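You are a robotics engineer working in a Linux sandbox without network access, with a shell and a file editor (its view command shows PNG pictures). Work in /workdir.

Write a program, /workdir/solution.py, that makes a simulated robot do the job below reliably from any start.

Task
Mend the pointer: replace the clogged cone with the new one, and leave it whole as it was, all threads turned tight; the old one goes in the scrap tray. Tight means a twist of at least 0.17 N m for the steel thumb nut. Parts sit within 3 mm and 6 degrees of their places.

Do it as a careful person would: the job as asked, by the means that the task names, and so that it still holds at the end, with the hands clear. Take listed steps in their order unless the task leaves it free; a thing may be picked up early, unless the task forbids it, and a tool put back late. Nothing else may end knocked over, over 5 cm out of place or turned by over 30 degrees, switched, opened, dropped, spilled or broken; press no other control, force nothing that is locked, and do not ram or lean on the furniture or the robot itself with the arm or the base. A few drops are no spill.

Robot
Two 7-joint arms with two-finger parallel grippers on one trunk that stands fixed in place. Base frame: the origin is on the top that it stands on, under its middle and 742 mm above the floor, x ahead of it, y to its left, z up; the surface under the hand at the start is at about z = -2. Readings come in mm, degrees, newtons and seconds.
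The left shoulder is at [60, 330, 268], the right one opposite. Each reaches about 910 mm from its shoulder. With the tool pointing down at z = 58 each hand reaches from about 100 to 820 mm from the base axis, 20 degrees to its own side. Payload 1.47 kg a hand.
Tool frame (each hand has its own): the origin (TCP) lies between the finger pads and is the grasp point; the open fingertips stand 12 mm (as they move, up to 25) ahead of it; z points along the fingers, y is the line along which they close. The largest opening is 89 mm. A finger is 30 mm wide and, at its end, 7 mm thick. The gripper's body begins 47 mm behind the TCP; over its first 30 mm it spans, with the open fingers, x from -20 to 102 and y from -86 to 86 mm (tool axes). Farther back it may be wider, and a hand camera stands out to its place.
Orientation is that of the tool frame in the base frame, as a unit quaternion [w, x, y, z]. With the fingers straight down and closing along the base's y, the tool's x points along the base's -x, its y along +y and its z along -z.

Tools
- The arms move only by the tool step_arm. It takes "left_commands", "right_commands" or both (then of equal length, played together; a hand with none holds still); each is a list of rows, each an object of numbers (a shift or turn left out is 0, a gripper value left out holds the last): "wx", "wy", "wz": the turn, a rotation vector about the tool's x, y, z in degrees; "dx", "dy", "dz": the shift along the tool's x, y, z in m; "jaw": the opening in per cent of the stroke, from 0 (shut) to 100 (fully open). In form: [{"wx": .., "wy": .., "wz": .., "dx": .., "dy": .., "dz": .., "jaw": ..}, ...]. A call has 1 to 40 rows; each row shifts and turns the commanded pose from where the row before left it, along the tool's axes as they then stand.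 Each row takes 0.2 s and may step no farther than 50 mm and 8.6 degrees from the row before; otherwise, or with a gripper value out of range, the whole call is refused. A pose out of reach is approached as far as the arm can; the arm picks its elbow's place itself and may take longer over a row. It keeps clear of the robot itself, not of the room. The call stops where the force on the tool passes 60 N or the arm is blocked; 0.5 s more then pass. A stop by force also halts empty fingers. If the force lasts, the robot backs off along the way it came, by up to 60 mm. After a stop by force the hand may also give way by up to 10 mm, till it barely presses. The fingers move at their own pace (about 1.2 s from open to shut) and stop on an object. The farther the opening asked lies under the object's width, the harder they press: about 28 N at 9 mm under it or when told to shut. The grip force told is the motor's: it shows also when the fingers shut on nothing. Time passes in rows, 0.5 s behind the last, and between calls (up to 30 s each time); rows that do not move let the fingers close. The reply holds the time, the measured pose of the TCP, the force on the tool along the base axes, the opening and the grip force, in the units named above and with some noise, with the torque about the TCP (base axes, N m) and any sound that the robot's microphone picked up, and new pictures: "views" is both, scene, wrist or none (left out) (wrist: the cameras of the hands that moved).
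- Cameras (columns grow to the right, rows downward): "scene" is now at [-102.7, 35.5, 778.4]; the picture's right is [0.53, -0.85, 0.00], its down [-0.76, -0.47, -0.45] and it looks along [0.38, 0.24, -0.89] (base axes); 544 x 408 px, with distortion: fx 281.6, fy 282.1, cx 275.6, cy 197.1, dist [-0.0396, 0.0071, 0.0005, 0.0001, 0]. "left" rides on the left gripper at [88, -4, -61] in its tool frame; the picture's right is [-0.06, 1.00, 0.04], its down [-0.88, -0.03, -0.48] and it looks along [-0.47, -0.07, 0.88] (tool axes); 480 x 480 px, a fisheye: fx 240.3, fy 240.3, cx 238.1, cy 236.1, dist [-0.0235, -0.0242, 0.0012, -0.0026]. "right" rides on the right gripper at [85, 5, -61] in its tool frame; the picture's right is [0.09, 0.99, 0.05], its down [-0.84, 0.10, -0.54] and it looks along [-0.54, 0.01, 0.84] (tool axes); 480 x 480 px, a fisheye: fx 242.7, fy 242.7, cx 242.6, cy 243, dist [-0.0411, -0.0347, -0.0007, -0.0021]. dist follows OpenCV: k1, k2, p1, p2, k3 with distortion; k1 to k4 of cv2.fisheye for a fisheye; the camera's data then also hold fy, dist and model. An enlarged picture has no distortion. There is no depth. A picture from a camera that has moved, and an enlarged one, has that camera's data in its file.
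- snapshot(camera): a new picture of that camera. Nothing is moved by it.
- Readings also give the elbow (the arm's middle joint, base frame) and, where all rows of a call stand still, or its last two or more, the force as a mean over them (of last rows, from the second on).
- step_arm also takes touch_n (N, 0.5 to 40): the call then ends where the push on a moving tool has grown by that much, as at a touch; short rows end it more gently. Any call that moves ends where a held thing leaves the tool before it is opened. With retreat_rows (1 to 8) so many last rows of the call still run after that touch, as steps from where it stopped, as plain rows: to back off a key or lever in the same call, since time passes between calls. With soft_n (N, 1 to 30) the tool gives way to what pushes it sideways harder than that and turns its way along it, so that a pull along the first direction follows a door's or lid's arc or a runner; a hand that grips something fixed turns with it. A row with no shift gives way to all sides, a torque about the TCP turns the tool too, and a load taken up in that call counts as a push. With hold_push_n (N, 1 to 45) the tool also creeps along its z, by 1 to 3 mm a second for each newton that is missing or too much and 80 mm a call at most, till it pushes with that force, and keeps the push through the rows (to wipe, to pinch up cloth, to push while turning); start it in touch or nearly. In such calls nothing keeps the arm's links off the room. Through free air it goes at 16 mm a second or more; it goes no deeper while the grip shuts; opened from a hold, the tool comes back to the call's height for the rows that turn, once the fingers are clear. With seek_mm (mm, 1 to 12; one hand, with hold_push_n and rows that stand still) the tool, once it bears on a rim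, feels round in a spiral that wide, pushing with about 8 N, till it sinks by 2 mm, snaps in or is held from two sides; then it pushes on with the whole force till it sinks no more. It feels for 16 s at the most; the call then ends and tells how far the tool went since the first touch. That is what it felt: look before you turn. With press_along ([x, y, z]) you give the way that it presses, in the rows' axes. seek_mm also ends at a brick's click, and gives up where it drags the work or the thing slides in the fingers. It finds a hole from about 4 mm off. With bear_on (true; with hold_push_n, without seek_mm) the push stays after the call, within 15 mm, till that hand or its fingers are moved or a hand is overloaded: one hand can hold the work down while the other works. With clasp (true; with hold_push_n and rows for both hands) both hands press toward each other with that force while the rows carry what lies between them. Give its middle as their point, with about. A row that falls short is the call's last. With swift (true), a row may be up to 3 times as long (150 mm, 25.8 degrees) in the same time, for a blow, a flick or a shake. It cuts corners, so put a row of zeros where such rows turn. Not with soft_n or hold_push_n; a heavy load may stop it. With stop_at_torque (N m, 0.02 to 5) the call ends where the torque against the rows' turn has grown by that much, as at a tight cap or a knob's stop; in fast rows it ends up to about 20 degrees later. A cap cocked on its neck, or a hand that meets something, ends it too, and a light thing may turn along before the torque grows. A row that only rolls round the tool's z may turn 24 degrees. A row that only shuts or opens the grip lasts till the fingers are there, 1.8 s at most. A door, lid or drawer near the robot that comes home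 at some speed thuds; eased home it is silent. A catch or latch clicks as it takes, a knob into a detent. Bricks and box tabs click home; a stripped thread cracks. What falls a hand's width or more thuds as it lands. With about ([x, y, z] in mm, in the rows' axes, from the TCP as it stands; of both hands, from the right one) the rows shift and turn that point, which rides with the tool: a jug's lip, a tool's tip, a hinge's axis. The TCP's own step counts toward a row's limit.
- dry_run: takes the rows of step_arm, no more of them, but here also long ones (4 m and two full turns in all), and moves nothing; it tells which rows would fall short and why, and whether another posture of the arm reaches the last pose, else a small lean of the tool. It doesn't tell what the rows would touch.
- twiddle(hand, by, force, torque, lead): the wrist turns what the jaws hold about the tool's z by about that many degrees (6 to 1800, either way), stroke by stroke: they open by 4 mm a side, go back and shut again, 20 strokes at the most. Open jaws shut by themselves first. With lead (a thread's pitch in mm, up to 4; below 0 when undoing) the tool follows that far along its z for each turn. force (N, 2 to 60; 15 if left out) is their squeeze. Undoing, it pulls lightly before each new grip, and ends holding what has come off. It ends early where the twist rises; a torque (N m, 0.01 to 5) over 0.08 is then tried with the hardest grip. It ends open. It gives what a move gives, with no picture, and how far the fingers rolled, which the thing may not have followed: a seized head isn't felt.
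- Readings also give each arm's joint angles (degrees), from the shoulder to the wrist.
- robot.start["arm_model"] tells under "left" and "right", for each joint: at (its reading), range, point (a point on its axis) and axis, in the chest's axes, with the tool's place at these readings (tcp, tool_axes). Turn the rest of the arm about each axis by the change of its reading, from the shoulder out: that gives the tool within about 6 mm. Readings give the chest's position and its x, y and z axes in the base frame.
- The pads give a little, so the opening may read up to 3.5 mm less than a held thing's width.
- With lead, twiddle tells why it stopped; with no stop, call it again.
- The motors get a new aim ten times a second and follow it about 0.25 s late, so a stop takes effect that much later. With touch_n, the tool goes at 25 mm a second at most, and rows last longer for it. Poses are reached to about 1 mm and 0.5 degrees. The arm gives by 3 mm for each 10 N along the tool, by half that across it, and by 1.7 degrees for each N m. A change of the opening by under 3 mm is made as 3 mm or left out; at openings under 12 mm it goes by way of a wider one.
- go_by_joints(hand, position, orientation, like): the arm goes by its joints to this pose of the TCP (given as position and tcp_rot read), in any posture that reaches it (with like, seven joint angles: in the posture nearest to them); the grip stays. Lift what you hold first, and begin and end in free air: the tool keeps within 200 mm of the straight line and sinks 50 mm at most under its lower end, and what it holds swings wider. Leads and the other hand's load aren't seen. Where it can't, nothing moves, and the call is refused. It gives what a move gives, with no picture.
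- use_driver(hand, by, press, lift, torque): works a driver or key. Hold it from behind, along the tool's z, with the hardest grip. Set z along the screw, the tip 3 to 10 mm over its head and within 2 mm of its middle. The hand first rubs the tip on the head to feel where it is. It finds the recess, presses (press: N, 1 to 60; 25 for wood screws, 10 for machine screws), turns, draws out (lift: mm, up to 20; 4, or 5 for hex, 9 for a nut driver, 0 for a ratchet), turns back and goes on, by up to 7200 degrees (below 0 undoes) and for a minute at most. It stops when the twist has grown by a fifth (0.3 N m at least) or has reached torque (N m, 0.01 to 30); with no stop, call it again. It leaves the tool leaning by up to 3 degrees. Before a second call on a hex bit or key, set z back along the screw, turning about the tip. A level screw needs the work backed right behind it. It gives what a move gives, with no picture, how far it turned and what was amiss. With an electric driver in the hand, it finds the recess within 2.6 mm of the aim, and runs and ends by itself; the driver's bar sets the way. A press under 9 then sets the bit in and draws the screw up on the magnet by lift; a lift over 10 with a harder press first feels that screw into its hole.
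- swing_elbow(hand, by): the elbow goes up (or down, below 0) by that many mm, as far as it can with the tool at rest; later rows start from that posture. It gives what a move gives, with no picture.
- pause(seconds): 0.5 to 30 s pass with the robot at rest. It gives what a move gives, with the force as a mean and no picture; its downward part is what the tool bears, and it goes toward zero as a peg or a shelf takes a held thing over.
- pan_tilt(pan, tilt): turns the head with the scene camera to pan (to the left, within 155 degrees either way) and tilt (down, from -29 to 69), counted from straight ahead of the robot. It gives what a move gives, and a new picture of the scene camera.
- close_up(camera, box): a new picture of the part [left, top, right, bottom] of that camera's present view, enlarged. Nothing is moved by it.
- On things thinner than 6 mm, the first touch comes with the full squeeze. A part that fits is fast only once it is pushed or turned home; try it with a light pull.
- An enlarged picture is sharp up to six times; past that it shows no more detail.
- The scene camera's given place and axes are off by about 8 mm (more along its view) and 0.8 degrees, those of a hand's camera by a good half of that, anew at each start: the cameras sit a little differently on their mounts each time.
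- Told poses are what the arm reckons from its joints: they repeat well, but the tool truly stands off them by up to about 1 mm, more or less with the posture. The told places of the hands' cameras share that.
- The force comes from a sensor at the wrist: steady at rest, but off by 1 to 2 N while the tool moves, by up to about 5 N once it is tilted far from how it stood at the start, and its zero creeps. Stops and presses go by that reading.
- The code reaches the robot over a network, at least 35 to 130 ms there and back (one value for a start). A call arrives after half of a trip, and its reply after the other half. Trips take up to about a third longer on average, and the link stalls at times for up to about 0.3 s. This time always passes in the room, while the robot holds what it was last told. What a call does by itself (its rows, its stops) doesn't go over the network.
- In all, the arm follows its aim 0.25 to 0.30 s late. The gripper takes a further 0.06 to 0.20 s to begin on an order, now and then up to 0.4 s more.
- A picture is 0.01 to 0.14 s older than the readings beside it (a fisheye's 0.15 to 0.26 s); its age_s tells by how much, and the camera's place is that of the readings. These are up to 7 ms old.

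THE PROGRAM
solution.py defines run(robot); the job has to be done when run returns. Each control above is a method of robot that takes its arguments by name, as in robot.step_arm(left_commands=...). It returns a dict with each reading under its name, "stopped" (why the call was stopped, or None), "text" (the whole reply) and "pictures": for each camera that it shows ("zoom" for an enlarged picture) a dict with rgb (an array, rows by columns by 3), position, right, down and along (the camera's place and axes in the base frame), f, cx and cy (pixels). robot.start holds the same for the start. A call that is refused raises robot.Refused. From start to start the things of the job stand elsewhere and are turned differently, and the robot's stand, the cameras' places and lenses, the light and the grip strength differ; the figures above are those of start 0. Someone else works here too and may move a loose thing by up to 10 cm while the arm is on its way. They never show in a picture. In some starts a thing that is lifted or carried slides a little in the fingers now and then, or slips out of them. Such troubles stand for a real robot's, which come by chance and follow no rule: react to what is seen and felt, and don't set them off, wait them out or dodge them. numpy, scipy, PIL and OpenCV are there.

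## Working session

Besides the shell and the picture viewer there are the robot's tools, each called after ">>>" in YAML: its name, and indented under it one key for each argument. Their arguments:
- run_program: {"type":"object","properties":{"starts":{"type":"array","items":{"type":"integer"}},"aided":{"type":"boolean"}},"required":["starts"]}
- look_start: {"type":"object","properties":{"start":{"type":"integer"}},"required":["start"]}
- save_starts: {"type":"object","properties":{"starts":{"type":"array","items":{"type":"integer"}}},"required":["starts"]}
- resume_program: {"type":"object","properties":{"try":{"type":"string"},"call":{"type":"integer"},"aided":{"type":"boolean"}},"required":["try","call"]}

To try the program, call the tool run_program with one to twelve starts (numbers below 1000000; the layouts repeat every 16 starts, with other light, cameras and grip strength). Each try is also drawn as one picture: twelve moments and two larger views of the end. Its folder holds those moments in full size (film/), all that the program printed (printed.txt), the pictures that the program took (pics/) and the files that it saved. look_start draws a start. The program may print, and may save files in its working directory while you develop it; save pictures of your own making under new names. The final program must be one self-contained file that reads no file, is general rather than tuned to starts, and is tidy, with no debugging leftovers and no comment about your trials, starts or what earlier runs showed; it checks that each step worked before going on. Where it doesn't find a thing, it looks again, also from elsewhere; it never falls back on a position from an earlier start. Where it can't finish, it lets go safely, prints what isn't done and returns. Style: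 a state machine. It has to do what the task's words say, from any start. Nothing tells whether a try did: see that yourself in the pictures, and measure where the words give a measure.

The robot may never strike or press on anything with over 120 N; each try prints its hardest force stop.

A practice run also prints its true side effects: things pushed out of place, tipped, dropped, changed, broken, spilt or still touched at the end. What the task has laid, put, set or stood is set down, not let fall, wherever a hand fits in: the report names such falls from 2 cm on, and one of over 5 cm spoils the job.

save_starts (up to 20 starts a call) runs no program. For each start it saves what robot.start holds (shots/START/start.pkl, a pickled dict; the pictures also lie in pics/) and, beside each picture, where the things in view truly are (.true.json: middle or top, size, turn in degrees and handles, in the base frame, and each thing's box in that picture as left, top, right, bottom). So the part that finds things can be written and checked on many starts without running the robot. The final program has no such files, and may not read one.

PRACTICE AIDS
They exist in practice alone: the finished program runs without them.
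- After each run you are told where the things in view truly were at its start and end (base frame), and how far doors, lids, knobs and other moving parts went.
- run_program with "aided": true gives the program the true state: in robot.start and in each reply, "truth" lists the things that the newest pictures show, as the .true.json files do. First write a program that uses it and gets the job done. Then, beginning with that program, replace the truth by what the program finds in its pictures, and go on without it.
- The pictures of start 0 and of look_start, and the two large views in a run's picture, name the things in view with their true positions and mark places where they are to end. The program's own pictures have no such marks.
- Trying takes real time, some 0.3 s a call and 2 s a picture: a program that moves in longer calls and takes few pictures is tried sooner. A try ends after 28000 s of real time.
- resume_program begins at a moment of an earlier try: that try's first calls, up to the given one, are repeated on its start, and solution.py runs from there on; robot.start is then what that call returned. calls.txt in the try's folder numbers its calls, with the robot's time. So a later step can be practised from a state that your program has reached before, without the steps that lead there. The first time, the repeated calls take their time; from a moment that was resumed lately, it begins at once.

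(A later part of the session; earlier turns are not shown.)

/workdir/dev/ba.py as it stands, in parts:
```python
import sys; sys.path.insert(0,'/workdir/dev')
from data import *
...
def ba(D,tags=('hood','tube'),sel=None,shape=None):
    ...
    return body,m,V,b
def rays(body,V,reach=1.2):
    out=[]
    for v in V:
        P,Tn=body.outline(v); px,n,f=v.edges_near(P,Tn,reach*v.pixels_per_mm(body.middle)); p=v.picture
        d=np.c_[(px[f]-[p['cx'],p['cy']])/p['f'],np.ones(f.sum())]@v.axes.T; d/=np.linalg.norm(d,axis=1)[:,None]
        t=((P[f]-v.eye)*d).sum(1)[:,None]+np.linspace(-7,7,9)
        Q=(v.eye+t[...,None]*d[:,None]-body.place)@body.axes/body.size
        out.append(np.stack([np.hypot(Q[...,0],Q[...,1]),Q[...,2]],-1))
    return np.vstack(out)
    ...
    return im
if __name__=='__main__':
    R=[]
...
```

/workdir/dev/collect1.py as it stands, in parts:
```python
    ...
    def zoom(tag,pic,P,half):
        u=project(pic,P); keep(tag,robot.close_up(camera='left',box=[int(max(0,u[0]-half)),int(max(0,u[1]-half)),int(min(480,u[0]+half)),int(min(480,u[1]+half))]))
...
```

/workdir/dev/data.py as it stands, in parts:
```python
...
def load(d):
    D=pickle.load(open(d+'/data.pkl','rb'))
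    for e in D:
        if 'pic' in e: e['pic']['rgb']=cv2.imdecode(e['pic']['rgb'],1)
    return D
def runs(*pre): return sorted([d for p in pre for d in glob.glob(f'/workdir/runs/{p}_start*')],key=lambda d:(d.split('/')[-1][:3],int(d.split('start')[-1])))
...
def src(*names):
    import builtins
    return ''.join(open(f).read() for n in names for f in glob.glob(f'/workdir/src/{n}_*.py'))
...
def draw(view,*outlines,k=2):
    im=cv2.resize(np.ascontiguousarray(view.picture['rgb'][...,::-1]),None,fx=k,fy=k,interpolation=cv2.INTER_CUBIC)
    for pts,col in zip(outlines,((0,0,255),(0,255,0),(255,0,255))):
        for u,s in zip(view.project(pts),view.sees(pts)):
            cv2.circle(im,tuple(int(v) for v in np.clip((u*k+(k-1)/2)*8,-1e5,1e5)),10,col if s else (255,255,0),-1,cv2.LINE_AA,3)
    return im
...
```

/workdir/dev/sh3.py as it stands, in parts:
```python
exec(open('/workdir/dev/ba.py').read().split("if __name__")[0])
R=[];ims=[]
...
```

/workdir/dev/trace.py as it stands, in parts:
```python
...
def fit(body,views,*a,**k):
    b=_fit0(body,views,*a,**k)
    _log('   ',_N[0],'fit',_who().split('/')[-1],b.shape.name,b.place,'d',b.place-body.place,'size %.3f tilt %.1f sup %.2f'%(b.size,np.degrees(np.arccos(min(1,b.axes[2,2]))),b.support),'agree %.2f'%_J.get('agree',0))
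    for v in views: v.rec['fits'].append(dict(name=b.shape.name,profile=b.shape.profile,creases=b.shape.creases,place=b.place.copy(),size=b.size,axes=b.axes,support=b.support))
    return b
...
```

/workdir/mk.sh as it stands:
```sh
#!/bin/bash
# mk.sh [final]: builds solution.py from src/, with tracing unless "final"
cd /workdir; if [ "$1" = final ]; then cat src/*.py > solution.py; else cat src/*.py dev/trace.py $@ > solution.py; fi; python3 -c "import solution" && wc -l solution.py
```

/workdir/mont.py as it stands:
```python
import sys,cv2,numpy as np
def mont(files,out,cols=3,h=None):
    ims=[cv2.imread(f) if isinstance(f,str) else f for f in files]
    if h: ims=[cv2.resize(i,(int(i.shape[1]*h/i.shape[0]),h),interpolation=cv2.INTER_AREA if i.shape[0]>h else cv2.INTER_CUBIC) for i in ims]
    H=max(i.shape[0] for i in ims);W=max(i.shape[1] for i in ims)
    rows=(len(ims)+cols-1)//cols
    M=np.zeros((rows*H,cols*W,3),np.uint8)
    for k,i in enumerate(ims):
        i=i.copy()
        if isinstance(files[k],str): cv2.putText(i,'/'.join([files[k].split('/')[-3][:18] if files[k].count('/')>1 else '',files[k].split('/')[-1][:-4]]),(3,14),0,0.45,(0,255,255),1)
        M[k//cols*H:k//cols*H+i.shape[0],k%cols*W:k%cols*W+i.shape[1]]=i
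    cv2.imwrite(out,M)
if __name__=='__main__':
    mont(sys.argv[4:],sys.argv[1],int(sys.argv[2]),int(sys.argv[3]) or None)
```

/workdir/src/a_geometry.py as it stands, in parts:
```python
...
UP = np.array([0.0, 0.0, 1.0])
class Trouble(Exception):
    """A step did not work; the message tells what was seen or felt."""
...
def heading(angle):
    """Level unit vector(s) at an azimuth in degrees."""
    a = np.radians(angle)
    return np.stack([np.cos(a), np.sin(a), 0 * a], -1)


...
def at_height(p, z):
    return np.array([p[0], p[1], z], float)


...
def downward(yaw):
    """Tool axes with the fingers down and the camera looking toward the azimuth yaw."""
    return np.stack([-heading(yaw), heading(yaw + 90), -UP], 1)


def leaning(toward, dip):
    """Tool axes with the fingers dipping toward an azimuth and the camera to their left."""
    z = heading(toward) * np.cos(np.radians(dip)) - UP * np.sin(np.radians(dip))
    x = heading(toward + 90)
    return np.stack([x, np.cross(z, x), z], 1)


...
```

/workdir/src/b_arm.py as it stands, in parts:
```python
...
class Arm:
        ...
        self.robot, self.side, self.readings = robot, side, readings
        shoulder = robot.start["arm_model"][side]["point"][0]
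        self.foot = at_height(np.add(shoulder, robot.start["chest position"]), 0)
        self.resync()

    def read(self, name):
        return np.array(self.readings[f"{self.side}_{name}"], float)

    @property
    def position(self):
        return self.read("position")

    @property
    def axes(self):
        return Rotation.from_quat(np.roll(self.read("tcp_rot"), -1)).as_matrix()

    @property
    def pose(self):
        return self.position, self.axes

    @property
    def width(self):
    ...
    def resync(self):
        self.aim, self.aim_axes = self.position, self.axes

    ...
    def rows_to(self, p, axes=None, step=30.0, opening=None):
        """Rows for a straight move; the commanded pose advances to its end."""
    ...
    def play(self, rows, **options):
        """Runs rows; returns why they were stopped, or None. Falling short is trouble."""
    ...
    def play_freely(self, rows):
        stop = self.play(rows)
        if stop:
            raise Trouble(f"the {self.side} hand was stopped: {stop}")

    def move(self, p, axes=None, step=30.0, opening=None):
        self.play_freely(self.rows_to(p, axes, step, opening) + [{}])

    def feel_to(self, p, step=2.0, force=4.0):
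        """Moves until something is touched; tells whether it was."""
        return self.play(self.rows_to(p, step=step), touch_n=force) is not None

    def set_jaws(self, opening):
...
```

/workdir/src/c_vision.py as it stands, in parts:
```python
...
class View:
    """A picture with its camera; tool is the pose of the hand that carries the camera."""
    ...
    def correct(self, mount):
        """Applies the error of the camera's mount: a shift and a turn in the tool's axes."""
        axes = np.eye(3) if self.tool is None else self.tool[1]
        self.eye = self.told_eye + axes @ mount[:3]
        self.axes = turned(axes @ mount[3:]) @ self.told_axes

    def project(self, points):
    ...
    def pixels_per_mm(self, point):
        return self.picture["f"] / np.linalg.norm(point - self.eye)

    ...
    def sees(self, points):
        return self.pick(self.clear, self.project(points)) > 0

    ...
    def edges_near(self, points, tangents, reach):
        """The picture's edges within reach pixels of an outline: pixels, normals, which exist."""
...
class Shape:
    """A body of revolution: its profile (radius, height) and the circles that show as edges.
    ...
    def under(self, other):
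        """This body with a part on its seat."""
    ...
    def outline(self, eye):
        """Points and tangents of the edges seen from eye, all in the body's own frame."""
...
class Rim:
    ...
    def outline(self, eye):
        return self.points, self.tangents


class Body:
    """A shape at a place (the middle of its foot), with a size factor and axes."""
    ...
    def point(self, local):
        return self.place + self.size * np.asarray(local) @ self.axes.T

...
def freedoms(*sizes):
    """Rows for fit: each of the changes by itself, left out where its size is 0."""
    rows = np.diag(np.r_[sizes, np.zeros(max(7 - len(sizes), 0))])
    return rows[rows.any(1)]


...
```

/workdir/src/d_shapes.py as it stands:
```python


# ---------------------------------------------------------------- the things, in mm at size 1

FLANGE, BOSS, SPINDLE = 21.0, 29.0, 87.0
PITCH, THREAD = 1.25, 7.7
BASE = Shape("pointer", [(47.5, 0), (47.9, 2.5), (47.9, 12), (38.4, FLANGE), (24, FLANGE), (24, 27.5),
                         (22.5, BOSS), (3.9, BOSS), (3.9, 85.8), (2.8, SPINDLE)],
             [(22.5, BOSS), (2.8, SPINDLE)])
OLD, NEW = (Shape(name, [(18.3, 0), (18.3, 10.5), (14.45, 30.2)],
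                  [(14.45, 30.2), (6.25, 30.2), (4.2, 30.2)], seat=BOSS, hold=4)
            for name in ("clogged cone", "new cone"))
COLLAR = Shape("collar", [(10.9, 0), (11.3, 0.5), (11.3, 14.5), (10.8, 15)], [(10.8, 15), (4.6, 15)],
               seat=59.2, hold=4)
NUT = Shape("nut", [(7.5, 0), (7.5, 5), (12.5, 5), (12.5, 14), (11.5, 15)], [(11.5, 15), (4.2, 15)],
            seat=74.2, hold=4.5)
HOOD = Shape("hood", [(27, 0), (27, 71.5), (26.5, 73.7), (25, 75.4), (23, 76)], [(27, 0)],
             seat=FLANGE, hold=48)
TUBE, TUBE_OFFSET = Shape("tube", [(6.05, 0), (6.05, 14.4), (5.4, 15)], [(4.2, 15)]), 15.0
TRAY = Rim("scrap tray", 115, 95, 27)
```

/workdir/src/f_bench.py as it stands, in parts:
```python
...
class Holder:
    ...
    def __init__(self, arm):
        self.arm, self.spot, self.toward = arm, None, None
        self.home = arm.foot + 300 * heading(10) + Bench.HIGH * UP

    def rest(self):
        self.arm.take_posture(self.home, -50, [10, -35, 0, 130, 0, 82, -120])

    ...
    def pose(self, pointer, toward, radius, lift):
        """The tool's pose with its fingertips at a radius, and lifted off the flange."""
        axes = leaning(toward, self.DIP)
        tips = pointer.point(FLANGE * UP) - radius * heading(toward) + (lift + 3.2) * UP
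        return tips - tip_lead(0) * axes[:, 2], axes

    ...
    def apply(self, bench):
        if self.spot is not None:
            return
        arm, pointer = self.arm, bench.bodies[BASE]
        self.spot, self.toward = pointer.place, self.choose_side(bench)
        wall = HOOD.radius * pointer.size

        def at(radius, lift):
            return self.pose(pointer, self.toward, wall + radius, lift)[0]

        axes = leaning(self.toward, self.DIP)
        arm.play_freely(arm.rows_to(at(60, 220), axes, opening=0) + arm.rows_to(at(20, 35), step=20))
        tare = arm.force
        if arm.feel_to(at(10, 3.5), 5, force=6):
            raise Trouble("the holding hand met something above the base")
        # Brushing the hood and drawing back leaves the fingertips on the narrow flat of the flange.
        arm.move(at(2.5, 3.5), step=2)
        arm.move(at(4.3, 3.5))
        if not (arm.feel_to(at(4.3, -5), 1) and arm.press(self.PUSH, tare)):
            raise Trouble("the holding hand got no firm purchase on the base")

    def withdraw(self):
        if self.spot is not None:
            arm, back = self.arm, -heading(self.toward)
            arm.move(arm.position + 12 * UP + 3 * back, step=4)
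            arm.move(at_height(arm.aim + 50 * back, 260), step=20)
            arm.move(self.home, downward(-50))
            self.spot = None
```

```bash
cd /workdir && python3 - <<'E'
s=open('src/b_arm.py').read()
s=s.replace('''        """Moves until something is touched; tells whether it was."""
        return self.play(self.rows_to(p, step=step), touch_n=force) is not None
''','''        """Moves until something is touched; tells whether it was. The aim stays on the line."""
        way, axes = p - self.aim, self.aim_axes
        if not self.play(self.rows_to(p, step=step), touch_n=force):
            return False
        self.aim, self.aim_axes = p + way * (way @ (self.position - p)) / (way @ way), axes
        return True
''')
open('src/b_arm.py','w').write(s)
s=open('src/f_bench.py').read()
a=s.index("        axes = leaning(self.toward, self.DIP)\n        arm.play_freely")
s=s[:a]+'''        axes = leaning(self.toward, self.DIP)
        arm.resync()
        arm.play_freely(arm.rows_to(at(60, 220), axes, opening=0))
        arm.move(at(20, 35), step=20)
        arm.resync()
        tare = arm.force
        if arm.feel_to(at(10, 4), 5, force=6):
            raise Trouble("the holding hand met something above the base")
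        # Brushing the hood and drawing back leaves the fingertips on the narrow flat of the flange.
        arm.play_freely(arm.rows_to(at(1.5, 4), step=2) + [{}, {}] + arm.rows_to(at(3.3, 4)))
        if not arm.feel_to(at(3.3, -5), 1):
            raise Trouble("the holding hand does not feel the base")
        self.bearing = True
        arm.play([{}] * 15, hold_push_n=self.PUSH, press_along=(self.way @ axes).tolist(), bear_on=True)
        if (arm.force - tare)[2] < 0.7 * self.PUSH:
            raise Trouble("the holding hand has no firm purchase on the base")

    def withdraw(self):
        if self.spot is None:
            return
        arm = self.arm
        if self.bearing:
            arm.move(arm.aim - 35 * self.way, step=5)
            self.bearing = False
        arm.resync()
        arm.play_freely(arm.rows_to(at_height(arm.aim - 50 * heading(self.toward), 260), step=20)
                        + arm.rows_to(self.home, downward(-50)))
        self.spot = None
'''
s=s.replace('''        self.arm, self.spot, self.toward = arm, None, None
''','''        self.arm, self.spot, self.toward, self.bearing = arm, None, None, False
''').replace('''    def rest(self):''','''    @property
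    def way(self):
        """The way to push: the leaning arm yields unevenly, which makes the force upright."""
        return -UP * np.cos(np.radians(19)) - heading(self.toward) * np.sin(np.radians(19))

    def rest(self):''').replace("(lift + 3.2)","(lift + 3.7)")
open('src/f_bench.py','w').write(s)
s=open('src/d_shapes.py').read()
s=s.replace("(25, 75.4), (23, 76)], [(27, 0)],\n             seat","(25, 75.4), (23, 76), (12, 76.9)], [(27, 0)],\n             seat").replace("[(6.05, 0), (6.05, 14.4), (5.4, 15)], [(4.2, 15)]","[(6.05, 0), (6.05, 13.4), (5.4, 14)], [(4.2, 14)]")
open('src/d_shapes.py','w').write(s)
E
./mk.sh
cat > dev/lg.sh <<'E'
#!/bin/bash
# lg.sh dir pattern [n]
grep -E "$2" /workdir/runs/$1/log.txt | sed 's/ J \[[^]]*\]//; s/  */ /g' | cut -c1-${4:-170} | tail -${3:-40}
E
chmod +x dev/lg.sh
```

```text
1333 solution.py
```

>>> run_program:
  starts: [0,2,5,8]
  aided: true

```text
start 0: the program ran to its end; ended at 223 s after 91 calls; force stops 0; side effects: lp base is still touched; picture: runs/022_start0/film.png
truly, at the start (base frame, mm): new cone middle [395.0, 312.0, 13.0], turned -89.0 degrees; pointer hood middle [286.0, 278.0, 64.0], turned -79.0 degrees; scrap tray top [244.0, 101.0, 2.0], turned -144.0 degrees; leaflet middle [533.0, 368.0, 122.0], turned -96.0 degrees; tone block middle [346.0, -69.0, 8.0], turned -69.0 degrees; tone block middle [387.0, -159.0, 8.0], turned 0.0 degrees; scrap tray middle [244.0, 101.0, 11.0], turned -144.0 degrees; tone block middle [202.0, -23.0, 8.0], turned -79.0 degrees; tone block middle [368.0, -241.0, 8.0], turned 175.0 degrees; pointer base middle [286.0, 278.0, 41.0], turned -79.0 degrees; tone scale frame middle [218.0, -230.0, 5.0], turned -96.0 degrees
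truly, at the end (base frame, mm): new cone middle [395.0, 312.0, 13.0], turned -89.0 degrees; clamp collar middle [286.0, 279.0, 64.0], turned -80.0 degrees; steel thumb nut middle [360.0, 409.0, 6.0], turned -159.0 degrees; pointer hood middle [241.0, 390.0, 43.0], turned -31.0 degrees; clogged cone middle [286.0, 279.0, 42.0], turned -80.0 degrees; scrap tray top [244.0, 101.0, 2.0], turned -144.0 degrees; pointer base middle [286.0, 279.0, 41.0], turned -80.0 degrees; scrap tray middle [244.0, 101.0, 11.0], turned -144.0 degrees; leaflet middle [533.0, 368.0, 122.0], turned -96.0 degrees; tone block middle [202.0, -23.0, 8.0], turned -79.0 degrees; tone block middle [346.0, -69.0, 8.0], turned -69.0 degrees; tone block middle [387.0, -159.0, 8.0], turned 0.0 degrees
PARK: the nut did not come down where it should
Not done.

start 2: the program ran to its end; ended at 318 s after 165 calls; force stops 0; side effects: lp collar is still touched; picture: runs/022_start2/film.png
truly, at the start (base frame, mm): new cone middle [439.0, 402.0, 7.0], turned 175.0 degrees; pointer hood middle [367.0, 259.0, 59.0], turned -117.0 degrees; scrap tray top [406.0, 104.0, -5.0], turned -117.0 degrees; tone block middle [417.0, -28.0, 2.0], turned -99.0 degrees; scrap tray middle [406.0, 104.0, 4.0], turned -117.0 degrees; leaflet middle [642.0, 166.0, 122.0], turned -107.0 degrees; tone block middle [294.0, -17.0, 2.0], turned -58.0 degrees; tone block middle [457.0, -148.0, 2.0], turned -50.0 degrees; pointer base middle [367.0, 259.0, 36.0], turned -117.0 degrees; tone block middle [337.0, -286.0, 2.0], turned 149.0 degrees; tone scale frame middle [252.0, -238.0, -1.0], turned -103.0 degrees
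truly, at the end (base frame, mm): new cone middle [368.0, 260.0, 36.0], turned 146.0 degrees; clamp collar middle [369.0, 260.0, 88.0], turned -118.0 degrees; steel thumb nut middle [481.0, 301.0, -1.0], turned -178.0 degrees; pointer hood middle [320.0, 371.0, 37.0], turned -91.0 degrees; clogged cone middle [409.0, 106.0, 10.0], turned -131.0 degrees; scrap tray top [406.0, 104.0, -5.0], turned -117.0 degrees; pointer base middle [367.0, 260.0, 36.0], turned -117.0 degrees; scrap tray middle [406.0, 104.0, 4.0], turned -117.0 degrees; leaflet middle [642.0, 166.0, 122.0], turned -107.0 degrees; tone block middle [294.0, -17.0, 2.0], turned -58.0 degrees; tone block middle [417.0, -28.0, 2.0], turned -99.0 degrees; tone block middle [337.0, -286.0, 2.0], turned 149.0 degrees; tone scale frame middle [252.0, -238.0, -1.0], turned -103.0 degrees; tone block middle [348.0, -423.0, 2.0], turned -72.0 degrees; tone block middle [457.0, -148.0, 2.0], turned -50.0 degrees; tone block middle [229.0, -488.0, 2.0], turned -83.0 degrees
SET_ON: the collar stopped 28.2 mm above its seat
Not done.

start 5: the program ran to its end; ended at 39 s after 29 calls; force stops 0; side effects: none; picture: runs/022_start5/film.png
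truly, at the start (base frame, mm): new cone middle [152.0, 466.0, 8.0], turned -145.0 degrees; pointer hood middle [187.0, 349.0, 58.0], turned -76.0 degrees; scrap tray top [243.0, 185.0, -3.0], turned -58.0 degrees; tone block middle [468.0, -18.0, 5.0], turned 4.0 degrees; tone block middle [402.0, -82.0, 5.0], turned -148.0 degrees; tone block middle [358.0, 45.0, 5.0], turned -141.0 degrees; tone block middle [480.0, -183.0, 5.0], turned -82.0 degrees; tone scale frame middle [304.0, -151.0, 1.0], turned -75.0 degrees; tone block middle [238.0, 36.0, 5.0], turned -87.0 degrees; scrap tray middle [243.0, 185.0, 7.0], turned -58.0 degrees
truly, at the end (base frame, mm): new cone middle [152.0, 466.0, 8.0], turned -145.0 degrees; pointer hood middle [187.0, 349.0, 58.0], turned -76.0 degrees; scrap tray top [243.0, 185.0, -3.0], turned -58.0 degrees; pointer base middle [187.0, 349.0, 36.0], turned -76.0 degrees; leaflet middle [411.0, 442.0, 126.0], turned -78.0 degrees; scrap tray middle [243.0, 185.0, 7.0], turned -58.0 degrees; tone block middle [238.0, 36.0, 5.0], turned -87.0 degrees; tone block middle [482.0, -330.0, 5.0], turned -75.0 degrees; tone block middle [313.0, -408.0, 5.0], turned 35.0 degrees; tone scale frame middle [304.0, -151.0, 1.0], turned -75.0 degrees; tone block middle [480.0, -183.0, 5.0], turned -82.0 degrees; tone block middle [358.0, 45.0, 5.0], turned -141.0 degrees; tone block middle [402.0, -82.0, 5.0], turned -148.0 degrees; tone block middle [468.0, -18.0, 5.0], turned 4.0 degrees
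MEASURE: the left hand cannot reach its aim
Not done.

start 8: the program ran to its end; ended at 241 s after 109 calls; force stops 1, the hardest at 60 N; side effects: lp base is still touched; picture: runs/022_start8/film.png
truly, at the start (base frame, mm): new cone middle [165.0, 199.0, 7.0], turned -40.0 degrees; pointer hood middle [260.0, 38.0, 56.0], turned -106.0 degrees; scrap tray top [214.0, -116.0, -4.0], turned -118.0 degrees; leaflet middle [504.0, -16.0, 131.0], turned -93.0 degrees; tone block middle [292.0, -208.0, 3.0], turned -81.0 degrees; pointer base middle [260.0, 38.0, 34.0], turned -106.0 degrees; scrap tray middle [214.0, -116.0, 6.0], turned -118.0 degrees; tone block middle [393.0, -336.0, 3.0], turned 21.0 degrees; tone block middle [218.0, -241.0, 3.0], turned -122.0 degrees
truly, at the end (base frame, mm): new cone middle [165.0, 199.0, 7.0], turned -40.0 degrees; clamp collar middle [370.0, 238.0, -1.0], turned -68.0 degrees; steel thumb nut middle [299.0, 229.0, 0.0], turned 176.0 degrees; pointer hood middle [350.0, 120.0, 36.0], turned -99.0 degrees; clogged cone middle [262.0, 40.0, 35.0], turned -108.0 degrees; scrap tray top [214.0, -116.0, -4.0], turned -118.0 degrees; pointer base middle [262.0, 39.0, 34.0], turned -108.0 degrees; scrap tray middle [214.0, -116.0, 6.0], turned -118.0 degrees; tone block middle [292.0, -208.0, 3.0], turned -81.0 degrees; tone block middle [218.0, -241.0, 3.0], turned -122.0 degrees; leaflet middle [504.0, -16.0, 131.0], turned -93.0 degrees; tone block middle [393.0, -336.0, 3.0], turned 21.0 degrees
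PARK: the left hand was stopped: stopped in row 1 (right hand): the force on the tool passed its limit at 60 N (the readings are from after the stop); the commanded pose is now the measured one
Not done.
```

```bash
cd /workdir && dev/lg.sh 022_start0 . 15 260; echo; dev/lg.sh 022_start2 "fit|set_on/[mf]|collar" 14; echo; tail -4 runs/022_start5/log.txt | cut -c1-400; echo; dev/lg.sh 022_start8 " r |base \[|pull_hood/press|park/" 32 130
```

```text
 TRUE steel thumb nut [286.0, 278.0, 87.0] 158.0 0 [79.0, 94.0]
84 t212 l undo_nut/clasp/set_jaws [286.1 278. 109.7] y-130.5 F [-2. 1.6 0.2] T0.00 w24.4 
 85 fit clasp nut [286.15 278.91 79.98] d [0.13 1.04 0. ] size 0.994 tilt 0.0 sup 0.99 agree 0.79
86 t214 l undo_nut/move [286.4 278. 120.9] y-130.5 F [-0.1 -0.2 -0.5] T-0.02 w24.4 
 TRUE steel thumb nut [286.0, 278.0, 98.0] 158.0 0 [90.0, 105.0]
87 t215 l park/travel/rise/move [286. 278.6 158.5] y-130.5 F [ 0. -0.2 -0.4] T0.00 w24.4 
 TRUE steel thumb nut [286.0, 279.0, 135.0] 158.0 0 [128.0, 143.0]
88 t217 l park/travel/sweep [360.6 410.8 157.9] y-85.2 F [-0.2 0. -0.2] T0.00 w24.4 
 TRUE steel thumb nut [360.0, 411.0, 135.0] -157.0 0 [127.0, 142.0]
 89 fit check_grip nut [359.99 411.62 128.76] d [-0.03 0.32 0.59] size 0.994 tilt 0.2 sup 0.62 agree 0.79
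90 t218 l park/set_down/move [361.2 409.5 157.8] y-85.2 F [-0.2 -0.4 -0.1] T0.00 w24.4 
 TRUE steel thumb nut [361.0, 410.0, 134.0] -157.0 0 [127.0, 142.0]
91 t223 l park/set_down/feel_to [361.8 408.8 54.6] y-85.2 F [-0.1 -0.1 0. ] T-0.01 w12.8 stopped in row 21 (left hand): the held thing left the tool; the commanded pose is now the measured one
 TRUE steel thumb nut [360.0, 409.0, 6.0] -159.0 0 [-2.0, 13.0]
END mount [-2.75 -0.12 -2.5 -0.46 -0.34 -0.12] z -1.67 size 0.997

 TRUE clamp collar [480.0, 211.0, -2.0] -116.0 0 [-9.0, 6.0]
 156 fit clasp collar [480.6 211.82 -8.48] d [0.18 0.26 0. ] size 1.021 tilt 0.0 sup 0.88 agree 0.90
 TRUE clamp collar [480.0, 211.0, 128.0] -116.0 0 [121.0, 135.0]
 TRUE clamp collar [367.0, 259.0, 128.0] -118.0 0 [120.0, 135.0]
 TRUE clamp collar [352.0, 233.0, 128.0] -118.0 0 [121.0, 135.0]
 160 fit look_at pointer [367.83 259.48 -8.48] d [0.51 0.2 0. ] size 1.024 tilt 0.0 sup 0.65 agree 0.73
161 t315 l set_on/move [352.5 233. 120.9] y-117.9 F [ 0. -0.1 0.4] T0.00 w22.4 
 TRUE clamp collar [352.0, 232.0, 99.0] -118.0 0 [91.0, 106.0]
 162 fit check_grip collar [352.1 232.07 91.21] d [-0.55 -1.03 -0.81] size 1.021 tilt 1.4 sup 0.94 agree 0.73
 163 fit look_at pointer [367.93 259.32 -8.48] d [ 0.1 -0.16 0. ] size 1.024 tilt 0.0 sup 0.62 agree 0.75
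164 t316 l set_on/move [368.5 260.3 113.6] y-117.9 F [-0.1 0.1 -0.2] T-0.01 w22.4 
 TRUE clamp collar [368.0, 260.0, 91.0] -118.0 0 [84.0, 99.0]
165 t318 l set_on/feel_to [368.9 260.5 110. ] y-117.9 F [-0.8 0. 0.2] T0.00 w22.4 TOUCH
 TRUE clamp collar [369.0, 260.0, 88.0] -118.0 0 [80.0, 95.0]

27 t36 l measure/sweep [242.4 358.1 189.4] y-141.2 F [0.5 0.5 0.1] T0.00 w88.8 J [  56  -38  -41  149  152  -64 -107] 
    28 fit measure pointer [187.36 348.65   7.32] d [-2.64 -3.35  7.32] size 0.971 tilt 0.0 sup 0.84 agree 0.81
29 t39 l measure/touch_hood/visit/travel/sweep [206.3 351.6 170.4] y-101.7 F [-0.1  0.4  0.5] T0.00 w22.0 J [ 39 -38 -29 156 159 -59 -75]  left hand out of reach, approached as far as the arm can: row 7 (row 7: the arm would meet the robot's body; short by 7.0 mm and 7.0 degrees)
END mount [-5.59 -4.3   0.    0.18 -0.17  0.2 ] z 7.32 size 0.971

 TRUE pointer base [261.0, 38.0, 34.0] -106.0 0 [-8.0, 77.0]
39 t59 r pull_hood/hold_base/apply/feel_to [222.9 9. 34.2] y-53.3 F [ 0.1 -1.1 0.1] T0.07 w0.0 TOUCH
40 t63 r pull_hood/hold_base/apply [222.5 8.6 31.6] y-53.7 F [ 1.5 -11.5 35.7] T0.13 w0.0 
 TRUE pointer base [260.0, 38.0, 34.0] -106.0 0 [-8.0, 77.0]
49 t71 l pull_hood/press [260.8 37.9 83.9] y-143.8 F [ 0.7 -0.3 -0.1] T-0.01 w51.6 heard: pop
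50 t72 l pull_hood/press [261. 37.9 85.6] y-143.8 F [ 0.2 -0.1 -0.4] T0.00 w51.6 
51 t73 l pull_hood/press [261.1 38. 87.8] y-143.8 F [ 0. 0. -0.6] T0.00 w51.6 
53 t76 l park/travel/rise/move [260.4 37.6 192.7] y-143.8 F [ 0.2 0. -0.4] T0.00 w51.6 
54 t78 l park/travel/sweep [350.5 119.7 192.2] y-136.1 F [ 0. 0.1 -0.4] T0.00 w51.6 
56 t79 l park/set_down/move [350.4 119.5 192.3] y-136.1 F [ 0.1 0.1 -0.3] T0.00 w51.6 
57 t85 l park/set_down/feel_to [349.5 119.6 69.4] y-136.1 F [ 0.2 -0.2 -0.4] T0.00 w51.6 
58 t87 l park/set_down/feel_to [350.2 119.5 62.1] y-136.1 F [ 0.2 -0.1 0.4] T0.00 w51.6 TOUCH
59 t88 l park/set_down/let_go/set_jaws [350.2 119.5 62.2] y-136.1 F [ 0.2 -0.1 0.3] T0.00 w65.6 
 TRUE pointer base [260.0, 39.0, 34.0] -106.0 0 [-8.0, 77.0]
60 t90 l park/rise/move [349.5 119.2 148. ] y-136.1 F [ 0.2 -0.2 0. ] T0.00 w65.6 
 TRUE pointer base [261.0, 39.0, 34.0] -106.0 0 [-8.0, 76.0]
 TRUE pointer base [261.0, 39.0, 34.0] -107.0 0 [-8.0, 77.0]
 TRUE pointer base [262.0, 39.0, 34.0] -108.0 0 [-8.0, 77.0]
84 t202 l park/travel/rise/move [261.4 38.2 152.9] y-143.9 F [ 0. -0.1 -0.4] T-0.01 w24.0 
85 t204 l park/travel/sweep [300.1 229.9 152.5] y-122.6 F [ 0.2 -0.4 -0.1] T-0.01 w24.0 
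87 t205 l park/set_down/move [298.3 227.2 152.5] y-122.8 F [ 0.1 0. -0.3] T0.00 w24.0 
88 t211 l park/set_down/feel_to [298.8 227.4 28.3] y-122.8 F [ 0.2 -0.2 -0.1] T0.00 w24.0 
89 t212 l park/set_down/feel_to [299.1 227.5 22.9] y-122.8 F [ 0.3 -0.1 0.3] T0.00 w24.0 TOUCH
90 t214 l park/set_down/let_go/set_jaws [299.2 227.5 23. ] y-122.8 F [ 0.3 -0.1 0.4] T-0.01 w38.0 
91 t216 l park/rise/move [298.6 227.3 148.3] y-122.8 F [ 0.2 0. -0.1] T-0.01 w38.0 
102 t228 l park/travel/rise/move [261.9 38.6 152.8] y-143.6 F [0.4 0. 0.1] T-0.01 w21.6 
103 t231 l park/travel/sweep [370.1 239.7 152.5] y-106.3 F [-0.1 -0.1 0.3] T-0.01 w21.6 
105 t232 l park/set_down/move [370.4 238.1 152.4] y-106.4 F [ 0.4 -0.1 0.1] T0.00 w21.6 
106 t237 l park/set_down/feel_to [369.7 238.5 28.1] y-106.3 F [0.2 0.2 0.1] T0.00 w21.6 
107 t239 l park/set_down/feel_to [370.1 238.1 21.9] y-106.3 F [ 0.2 -0.2 0.4] T-0.01 w21.6 TOUCH
108 t241 l park/set_down/let_go/set_jaws [370. 238.2 21.9] y-106.3 F [ 0.2 -0.1 0.3] T-0.01 w35.6 
109 t241 l park/rise/move [370. 238.2 21.8] y-106.3 F [ 0.3 -0.1 0.4] T-0.01 w35.6 stopped in row 1 (right hand): the force on the
```

View /workdir/runs/022_start8/film.png

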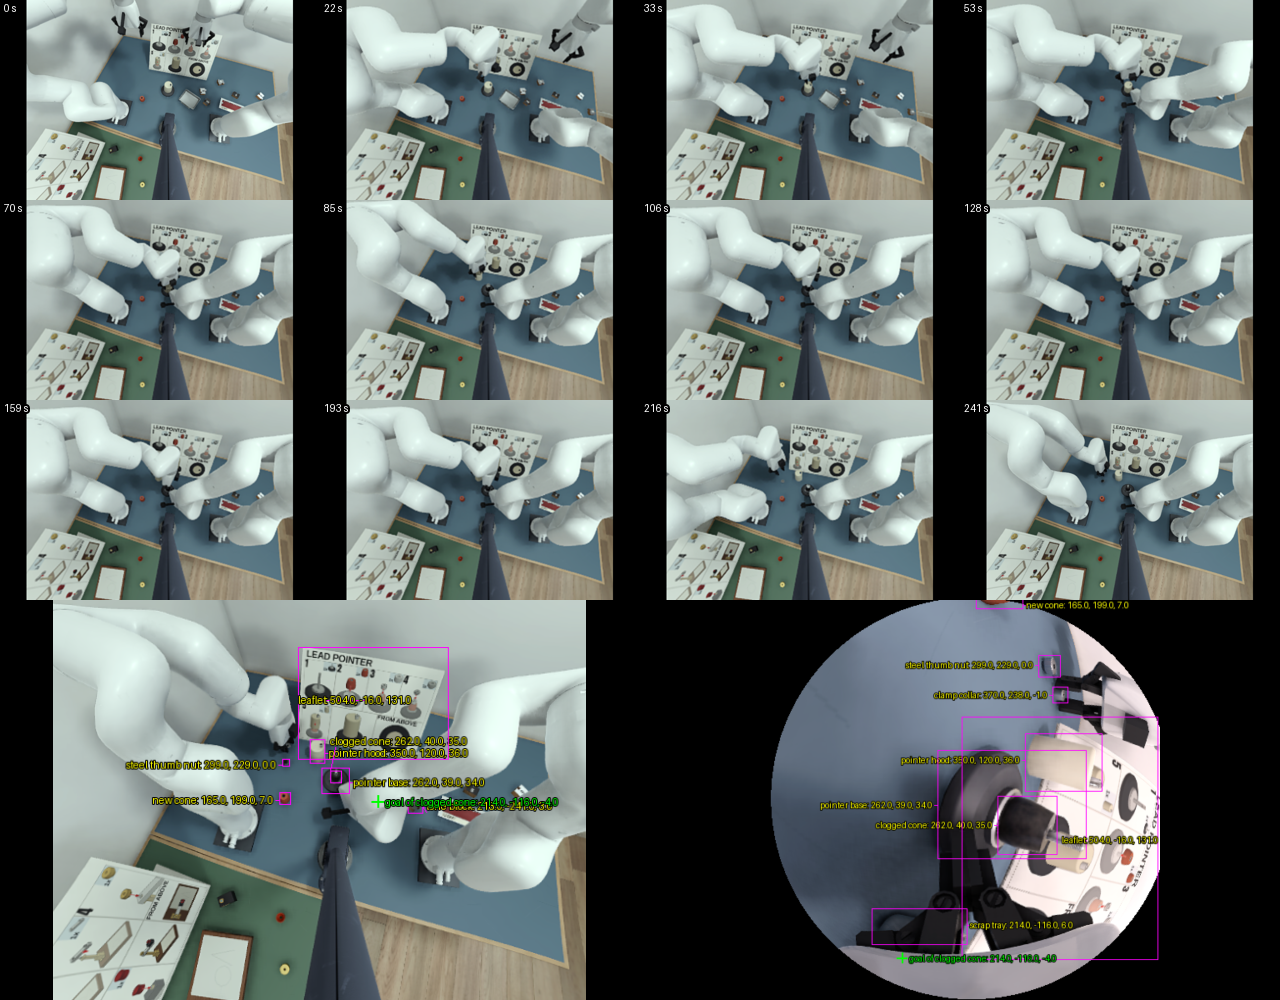

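```bash
cd /workdir && cat > dev/rec.py <<'E'
import sys; sys.path.insert(0,'/workdir/dev')
from data import *
import time
exec(src('a','b','c','d','e','f'))
_s=open('/workdir/dev/ba.py').read(); exec(_s[_s.index('def rays'):_s.index('if __name__')])
def view_of(e):
    v=View(e['pic'],(e['p'],e['R'])); v.correct(e['mount']); v.clear=cv2.imdecode(e['clear'],0); v.e=e; return v
def body_of(f,shape=None):
    b=Body(shape or Shape(f['name'],f['profile'],f['creases']),f['place'],f['size'],f['axes']); b.support=f['support']; return b
def show(v,b=None,txt='',k=2):
    im=draw(v,*([b.outline(v)[0]] if b else []),k=k); cv2.putText(im,txt,(5,15*k),0,.45*k,(0,255,255),k); return im
E
cat > /tmp/a.py <<'E'
exec(open('/workdir/dev/rec.py').read())
D=load('/workdir/runs/022_start2'); ims=[]
for e in D:
    if e['fits'] and e['n']>70 and (e['fits'][0]['name'] in('nut','collar') or 'set_on/look' in e['tag'] or e['tag'].startswith('undo_nut/straddle/look')) and 'visit' not in e['tag'] and 'park/look' not in e['tag']:
        ims.append(show(view_of(e),body_of(e['fits'][-1]),'%d %s'%(e['n'],e['tag'])))
print(len(ims)); mont([ims[i] for i in (0,1,2,3,5,6,8,9)],'/tmp/m.png',4,500)
E
python3 /tmp/a.py; for s in 0 2; do dev/lg.sh 022_start$s "pull_hood/press|r pull_hood/hold_base/apply \[" 9 120; done
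```

```text
9
37 t57 r pull_hood/hold_base/apply [218.6 197.7 260.2] y-40.3 F [ 1.3 -0.4 1.5] T0.13 w0.0 
40 t65 r pull_hood/hold_base/apply [254.8 240.7 44.2] y-40.3 F [ 1.2 -0.5 1.3] T0.14 w0.0 
42 t71 r pull_hood/hold_base/apply [254.1 240.2 39.2] y-40.8 F [ 1.1 -5.6 35.7] T0.07 w0.0 
51 t80 l pull_hood/press [285.5 277.6 90. ] y-130.3 F [ 1.2 -0.3 -3.5] T-0.01 w53.2 
52 t81 l pull_hood/press [285.4 277.6 90. ] y-130.3 F [ 2.5 -0.4 -10.5] T-0.01 w53.2 
53 t82 l pull_hood/press [285.5 277.7 90. ] y-130.3 F [ 1.8 -2.7 -16.5] T-0.02 w53.2 
54 t83 l pull_hood/press [287.4 277.2 97.5] y-130.3 F [ 0. -0.1 -0.3] T-0.01 w53.2 heard: pop
35 t49 r pull_hood/hold_base/apply [317.2 166. 254.2] y-27.7 F [ 1. -0.2 1.7] T0.11 w0.0 
38 t56 r pull_hood/hold_base/apply [344.5 214.8 38.1] y-27.5 F [ 0.7 -1. 1.5] T0.11 w0.0 
40 t62 r pull_hood/hold_base/apply [344.2 214.2 32.7] y-27.6 F [-1.2 -3. 35. ] T0.11 w0.0 
49 t71 l pull_hood/press [366.7 258.9 85.9] y-117.3 F [-0.1 0.5 -0.8] T0.00 w55.2 heard: pop
50 t71 l pull_hood/press [366.2 258.9 88. ] y-117.3 F [-0.3 0. -0.6] T0.00 w55.2 Traceback (most recent call last):
  File "/tmp/a.py", line 6, in <module>
    print(len(ims)); mont([ims[i] for i in (0,1,2,3,5,6,8,9)],'/tmp/m.png',4,500)
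                           ~~~^^^
IndexError: list index out of range
```

View /tmp/m.png

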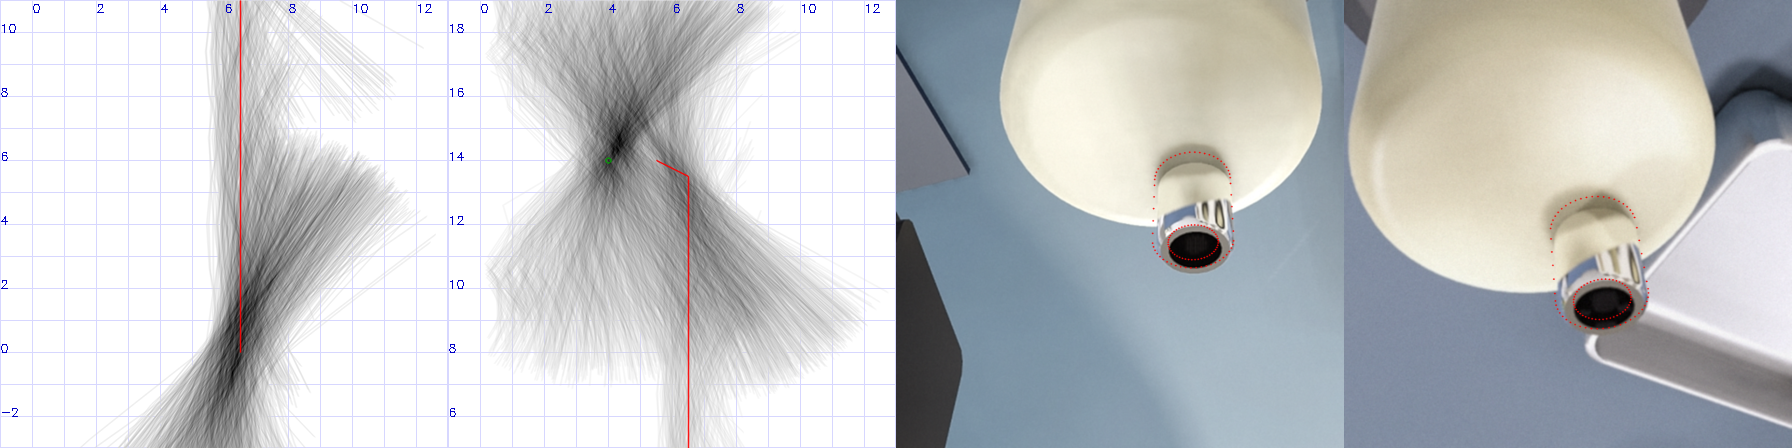

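```bash
cd /workdir && sed -i 's/(0,1,2,3,5,6,8,9)/(0,1,2,4,5,6,7,8)/' /tmp/a.py && python3 /tmp/a.py
```

```text
9
```

View /tmp/m.png

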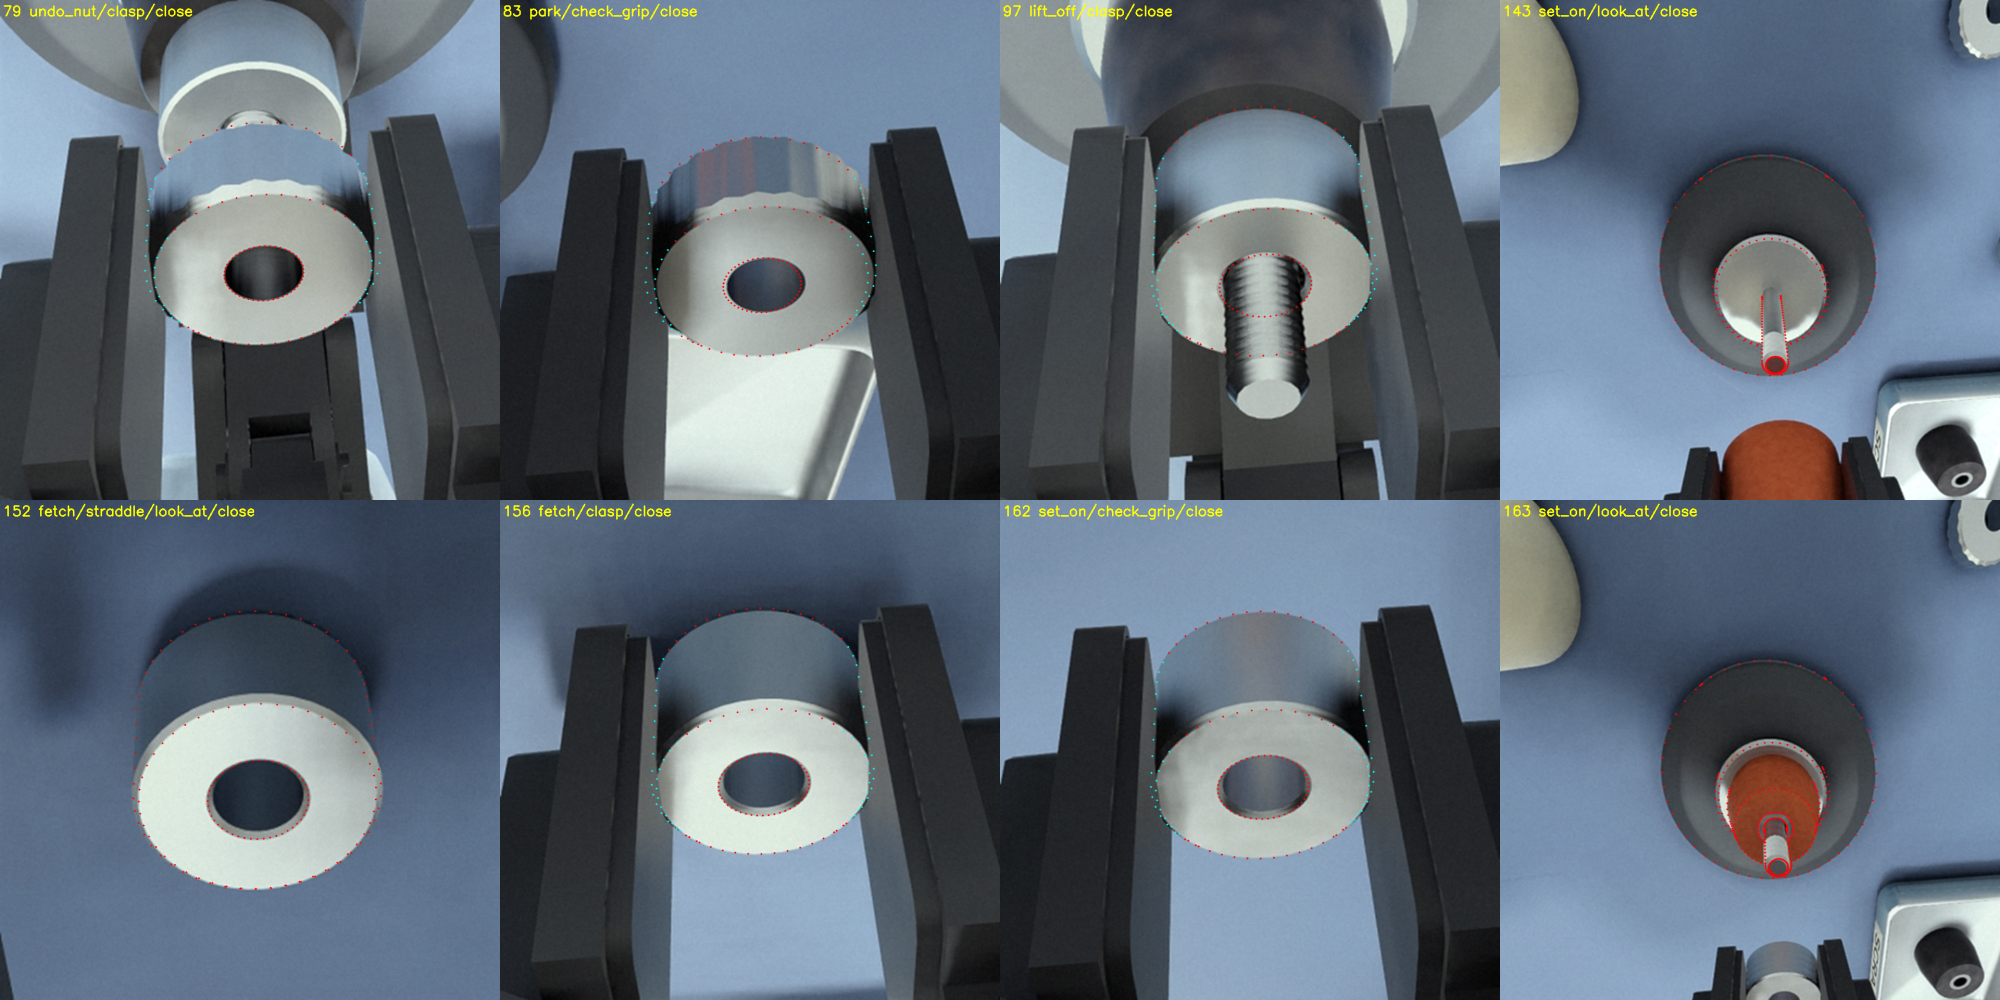

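```bash
cd /workdir && cat > dev/opt.py <<'E'
exec(open('/workdir/dev/rec.py').read())
E=[e for d in runs(*sys.argv[2:]) for e in load(d) if e['fits']]
def cost(make,x,V):
    c=[]
    for v in V:
        f=v.e['fits'][0]; b=Body(make(x,v),v.place,v.e['size']); b=fit(b,[v],freedoms(2,2),(.6,)); v.place=b.place
        P,T=b.outline(v); k=v.pixels_per_mm(b.middle); px,n,ok=v.edges_near(P,T,max(.5*k,2)); s=v.sees(P)
        g=((v.project(P)-px)*n).sum(1)/k; c.append(np.where(ok,1-1/(1+(g/.15)**2),1)[s].mean())
    return np.mean(c)
def opt(make,x,V,steps=(.3,.15,.08,.05)):
    x=np.array(x,float)
    for v in V: v.place=v.e['fits'][0]['place']
    best=cost(make,x,V); print(len(V),'start',best)
    for st in steps:
        for i in range(len(x)):
            for sg in (1,-1):
                while True:
                    y=x.copy(); y[i]+=sg*st; c=cost(make,y,V)
                    if c<best-1e-3: x,best=y,c
                    else: break
    print(x,best)
def sel(name,f=lambda e:True,n=14):
    L=[e for e in E if e['fits'][0]['name']==name and e['fits'][0]['support']>.45 and f(e)]; return [view_of(e) for e in L[::max(1,len(L)//n)]]
tab=lambda e:'look_at' in e['tag'] or 'fetch/clasp' in e['tag']
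if 'c' in sys.argv[1]: opt(lambda x,v:Shape('',[(x[0]-.5,0),(x[0],x[1]),(x[0],x[2]-.5),(x[3],x[2])],[(x[3],x[2]),(x[4],x[2])]),[11.3,.5,15,10.8,4.6],sel('collar',tab))
if 'n' in sys.argv[1]: opt(lambda x,v:Shape('',[(7.5,0),(7.5,3),(x[0],x[1]),(x[0],x[2]-1),(x[3],x[2])],[(x[3],x[2]),(x[4],x[2])]),[12.5,5,15,11.5,4.2],sel('nut',tab))
if 'b' in sys.argv[1]:
    def mk(x,v):
        s=Shape('',[(47.5,0),(x[0],2.5),(x[0],x[1]),(38.4,21),(x[2],21),(x[2],x[3]),(x[4],x[5]),(x[6],x[5]),(x[6],x[7]-1),(x[8],x[7])],[(x[4],x[5]),(x[8],x[7])])
        if len(v.e['fits'][0]['creases'])>2: NEW.seat=x[5]; s=s.under(NEW)
        return s
    opt(mk,[47.9,12,24.5,27.5,23.5,29,3.9,87,2.9],sel('pointer',lambda e:len(e['fits'][0]['creases'])in(2,5)))
E
python3 dev/opt.py cnb 020 022; cat > /tmp/a.py <<'E'
exec(open('/workdir/dev/rec.py').read())
D=load('/workdir/runs/022_start2'); ims=[]
for e in D:
    if e['n'] in(143,163):
        v=view_of(e); b=body_of(e['fits'][-1]); u=np.int32(v.project(b.point([0,0,45]))*5); im=show(v,b,k=5); ims.append(im[u[1]-450:u[1]+450,u[0]-450:u[0]+450])
import glob
for f in sorted(glob.glob('/workdir/runs/010_start0/pics/*zoom.json')):
    import json
    if json.load(open(f))['position'][2]<110: ims.append(cv2.imread(f[:-4]+'png'))
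mont(ims[:4],'/tmp/m.png',4,480)
E
python3 /tmp/a.py
```

```text
8 start 0.3686029719597024
[10.95  0.45 15.9  10.85  4.68] 0.21465756936911556
3 start 0.2987639314306452
[12.5   5.65 15.45 11.58  4.17] 0.1866173527246114
12 start 0.5754360653379077
[48.12 11.78 24.8  27.5  23.8  29.    3.45 87.    2.9 ] 0.5369769445597168
```

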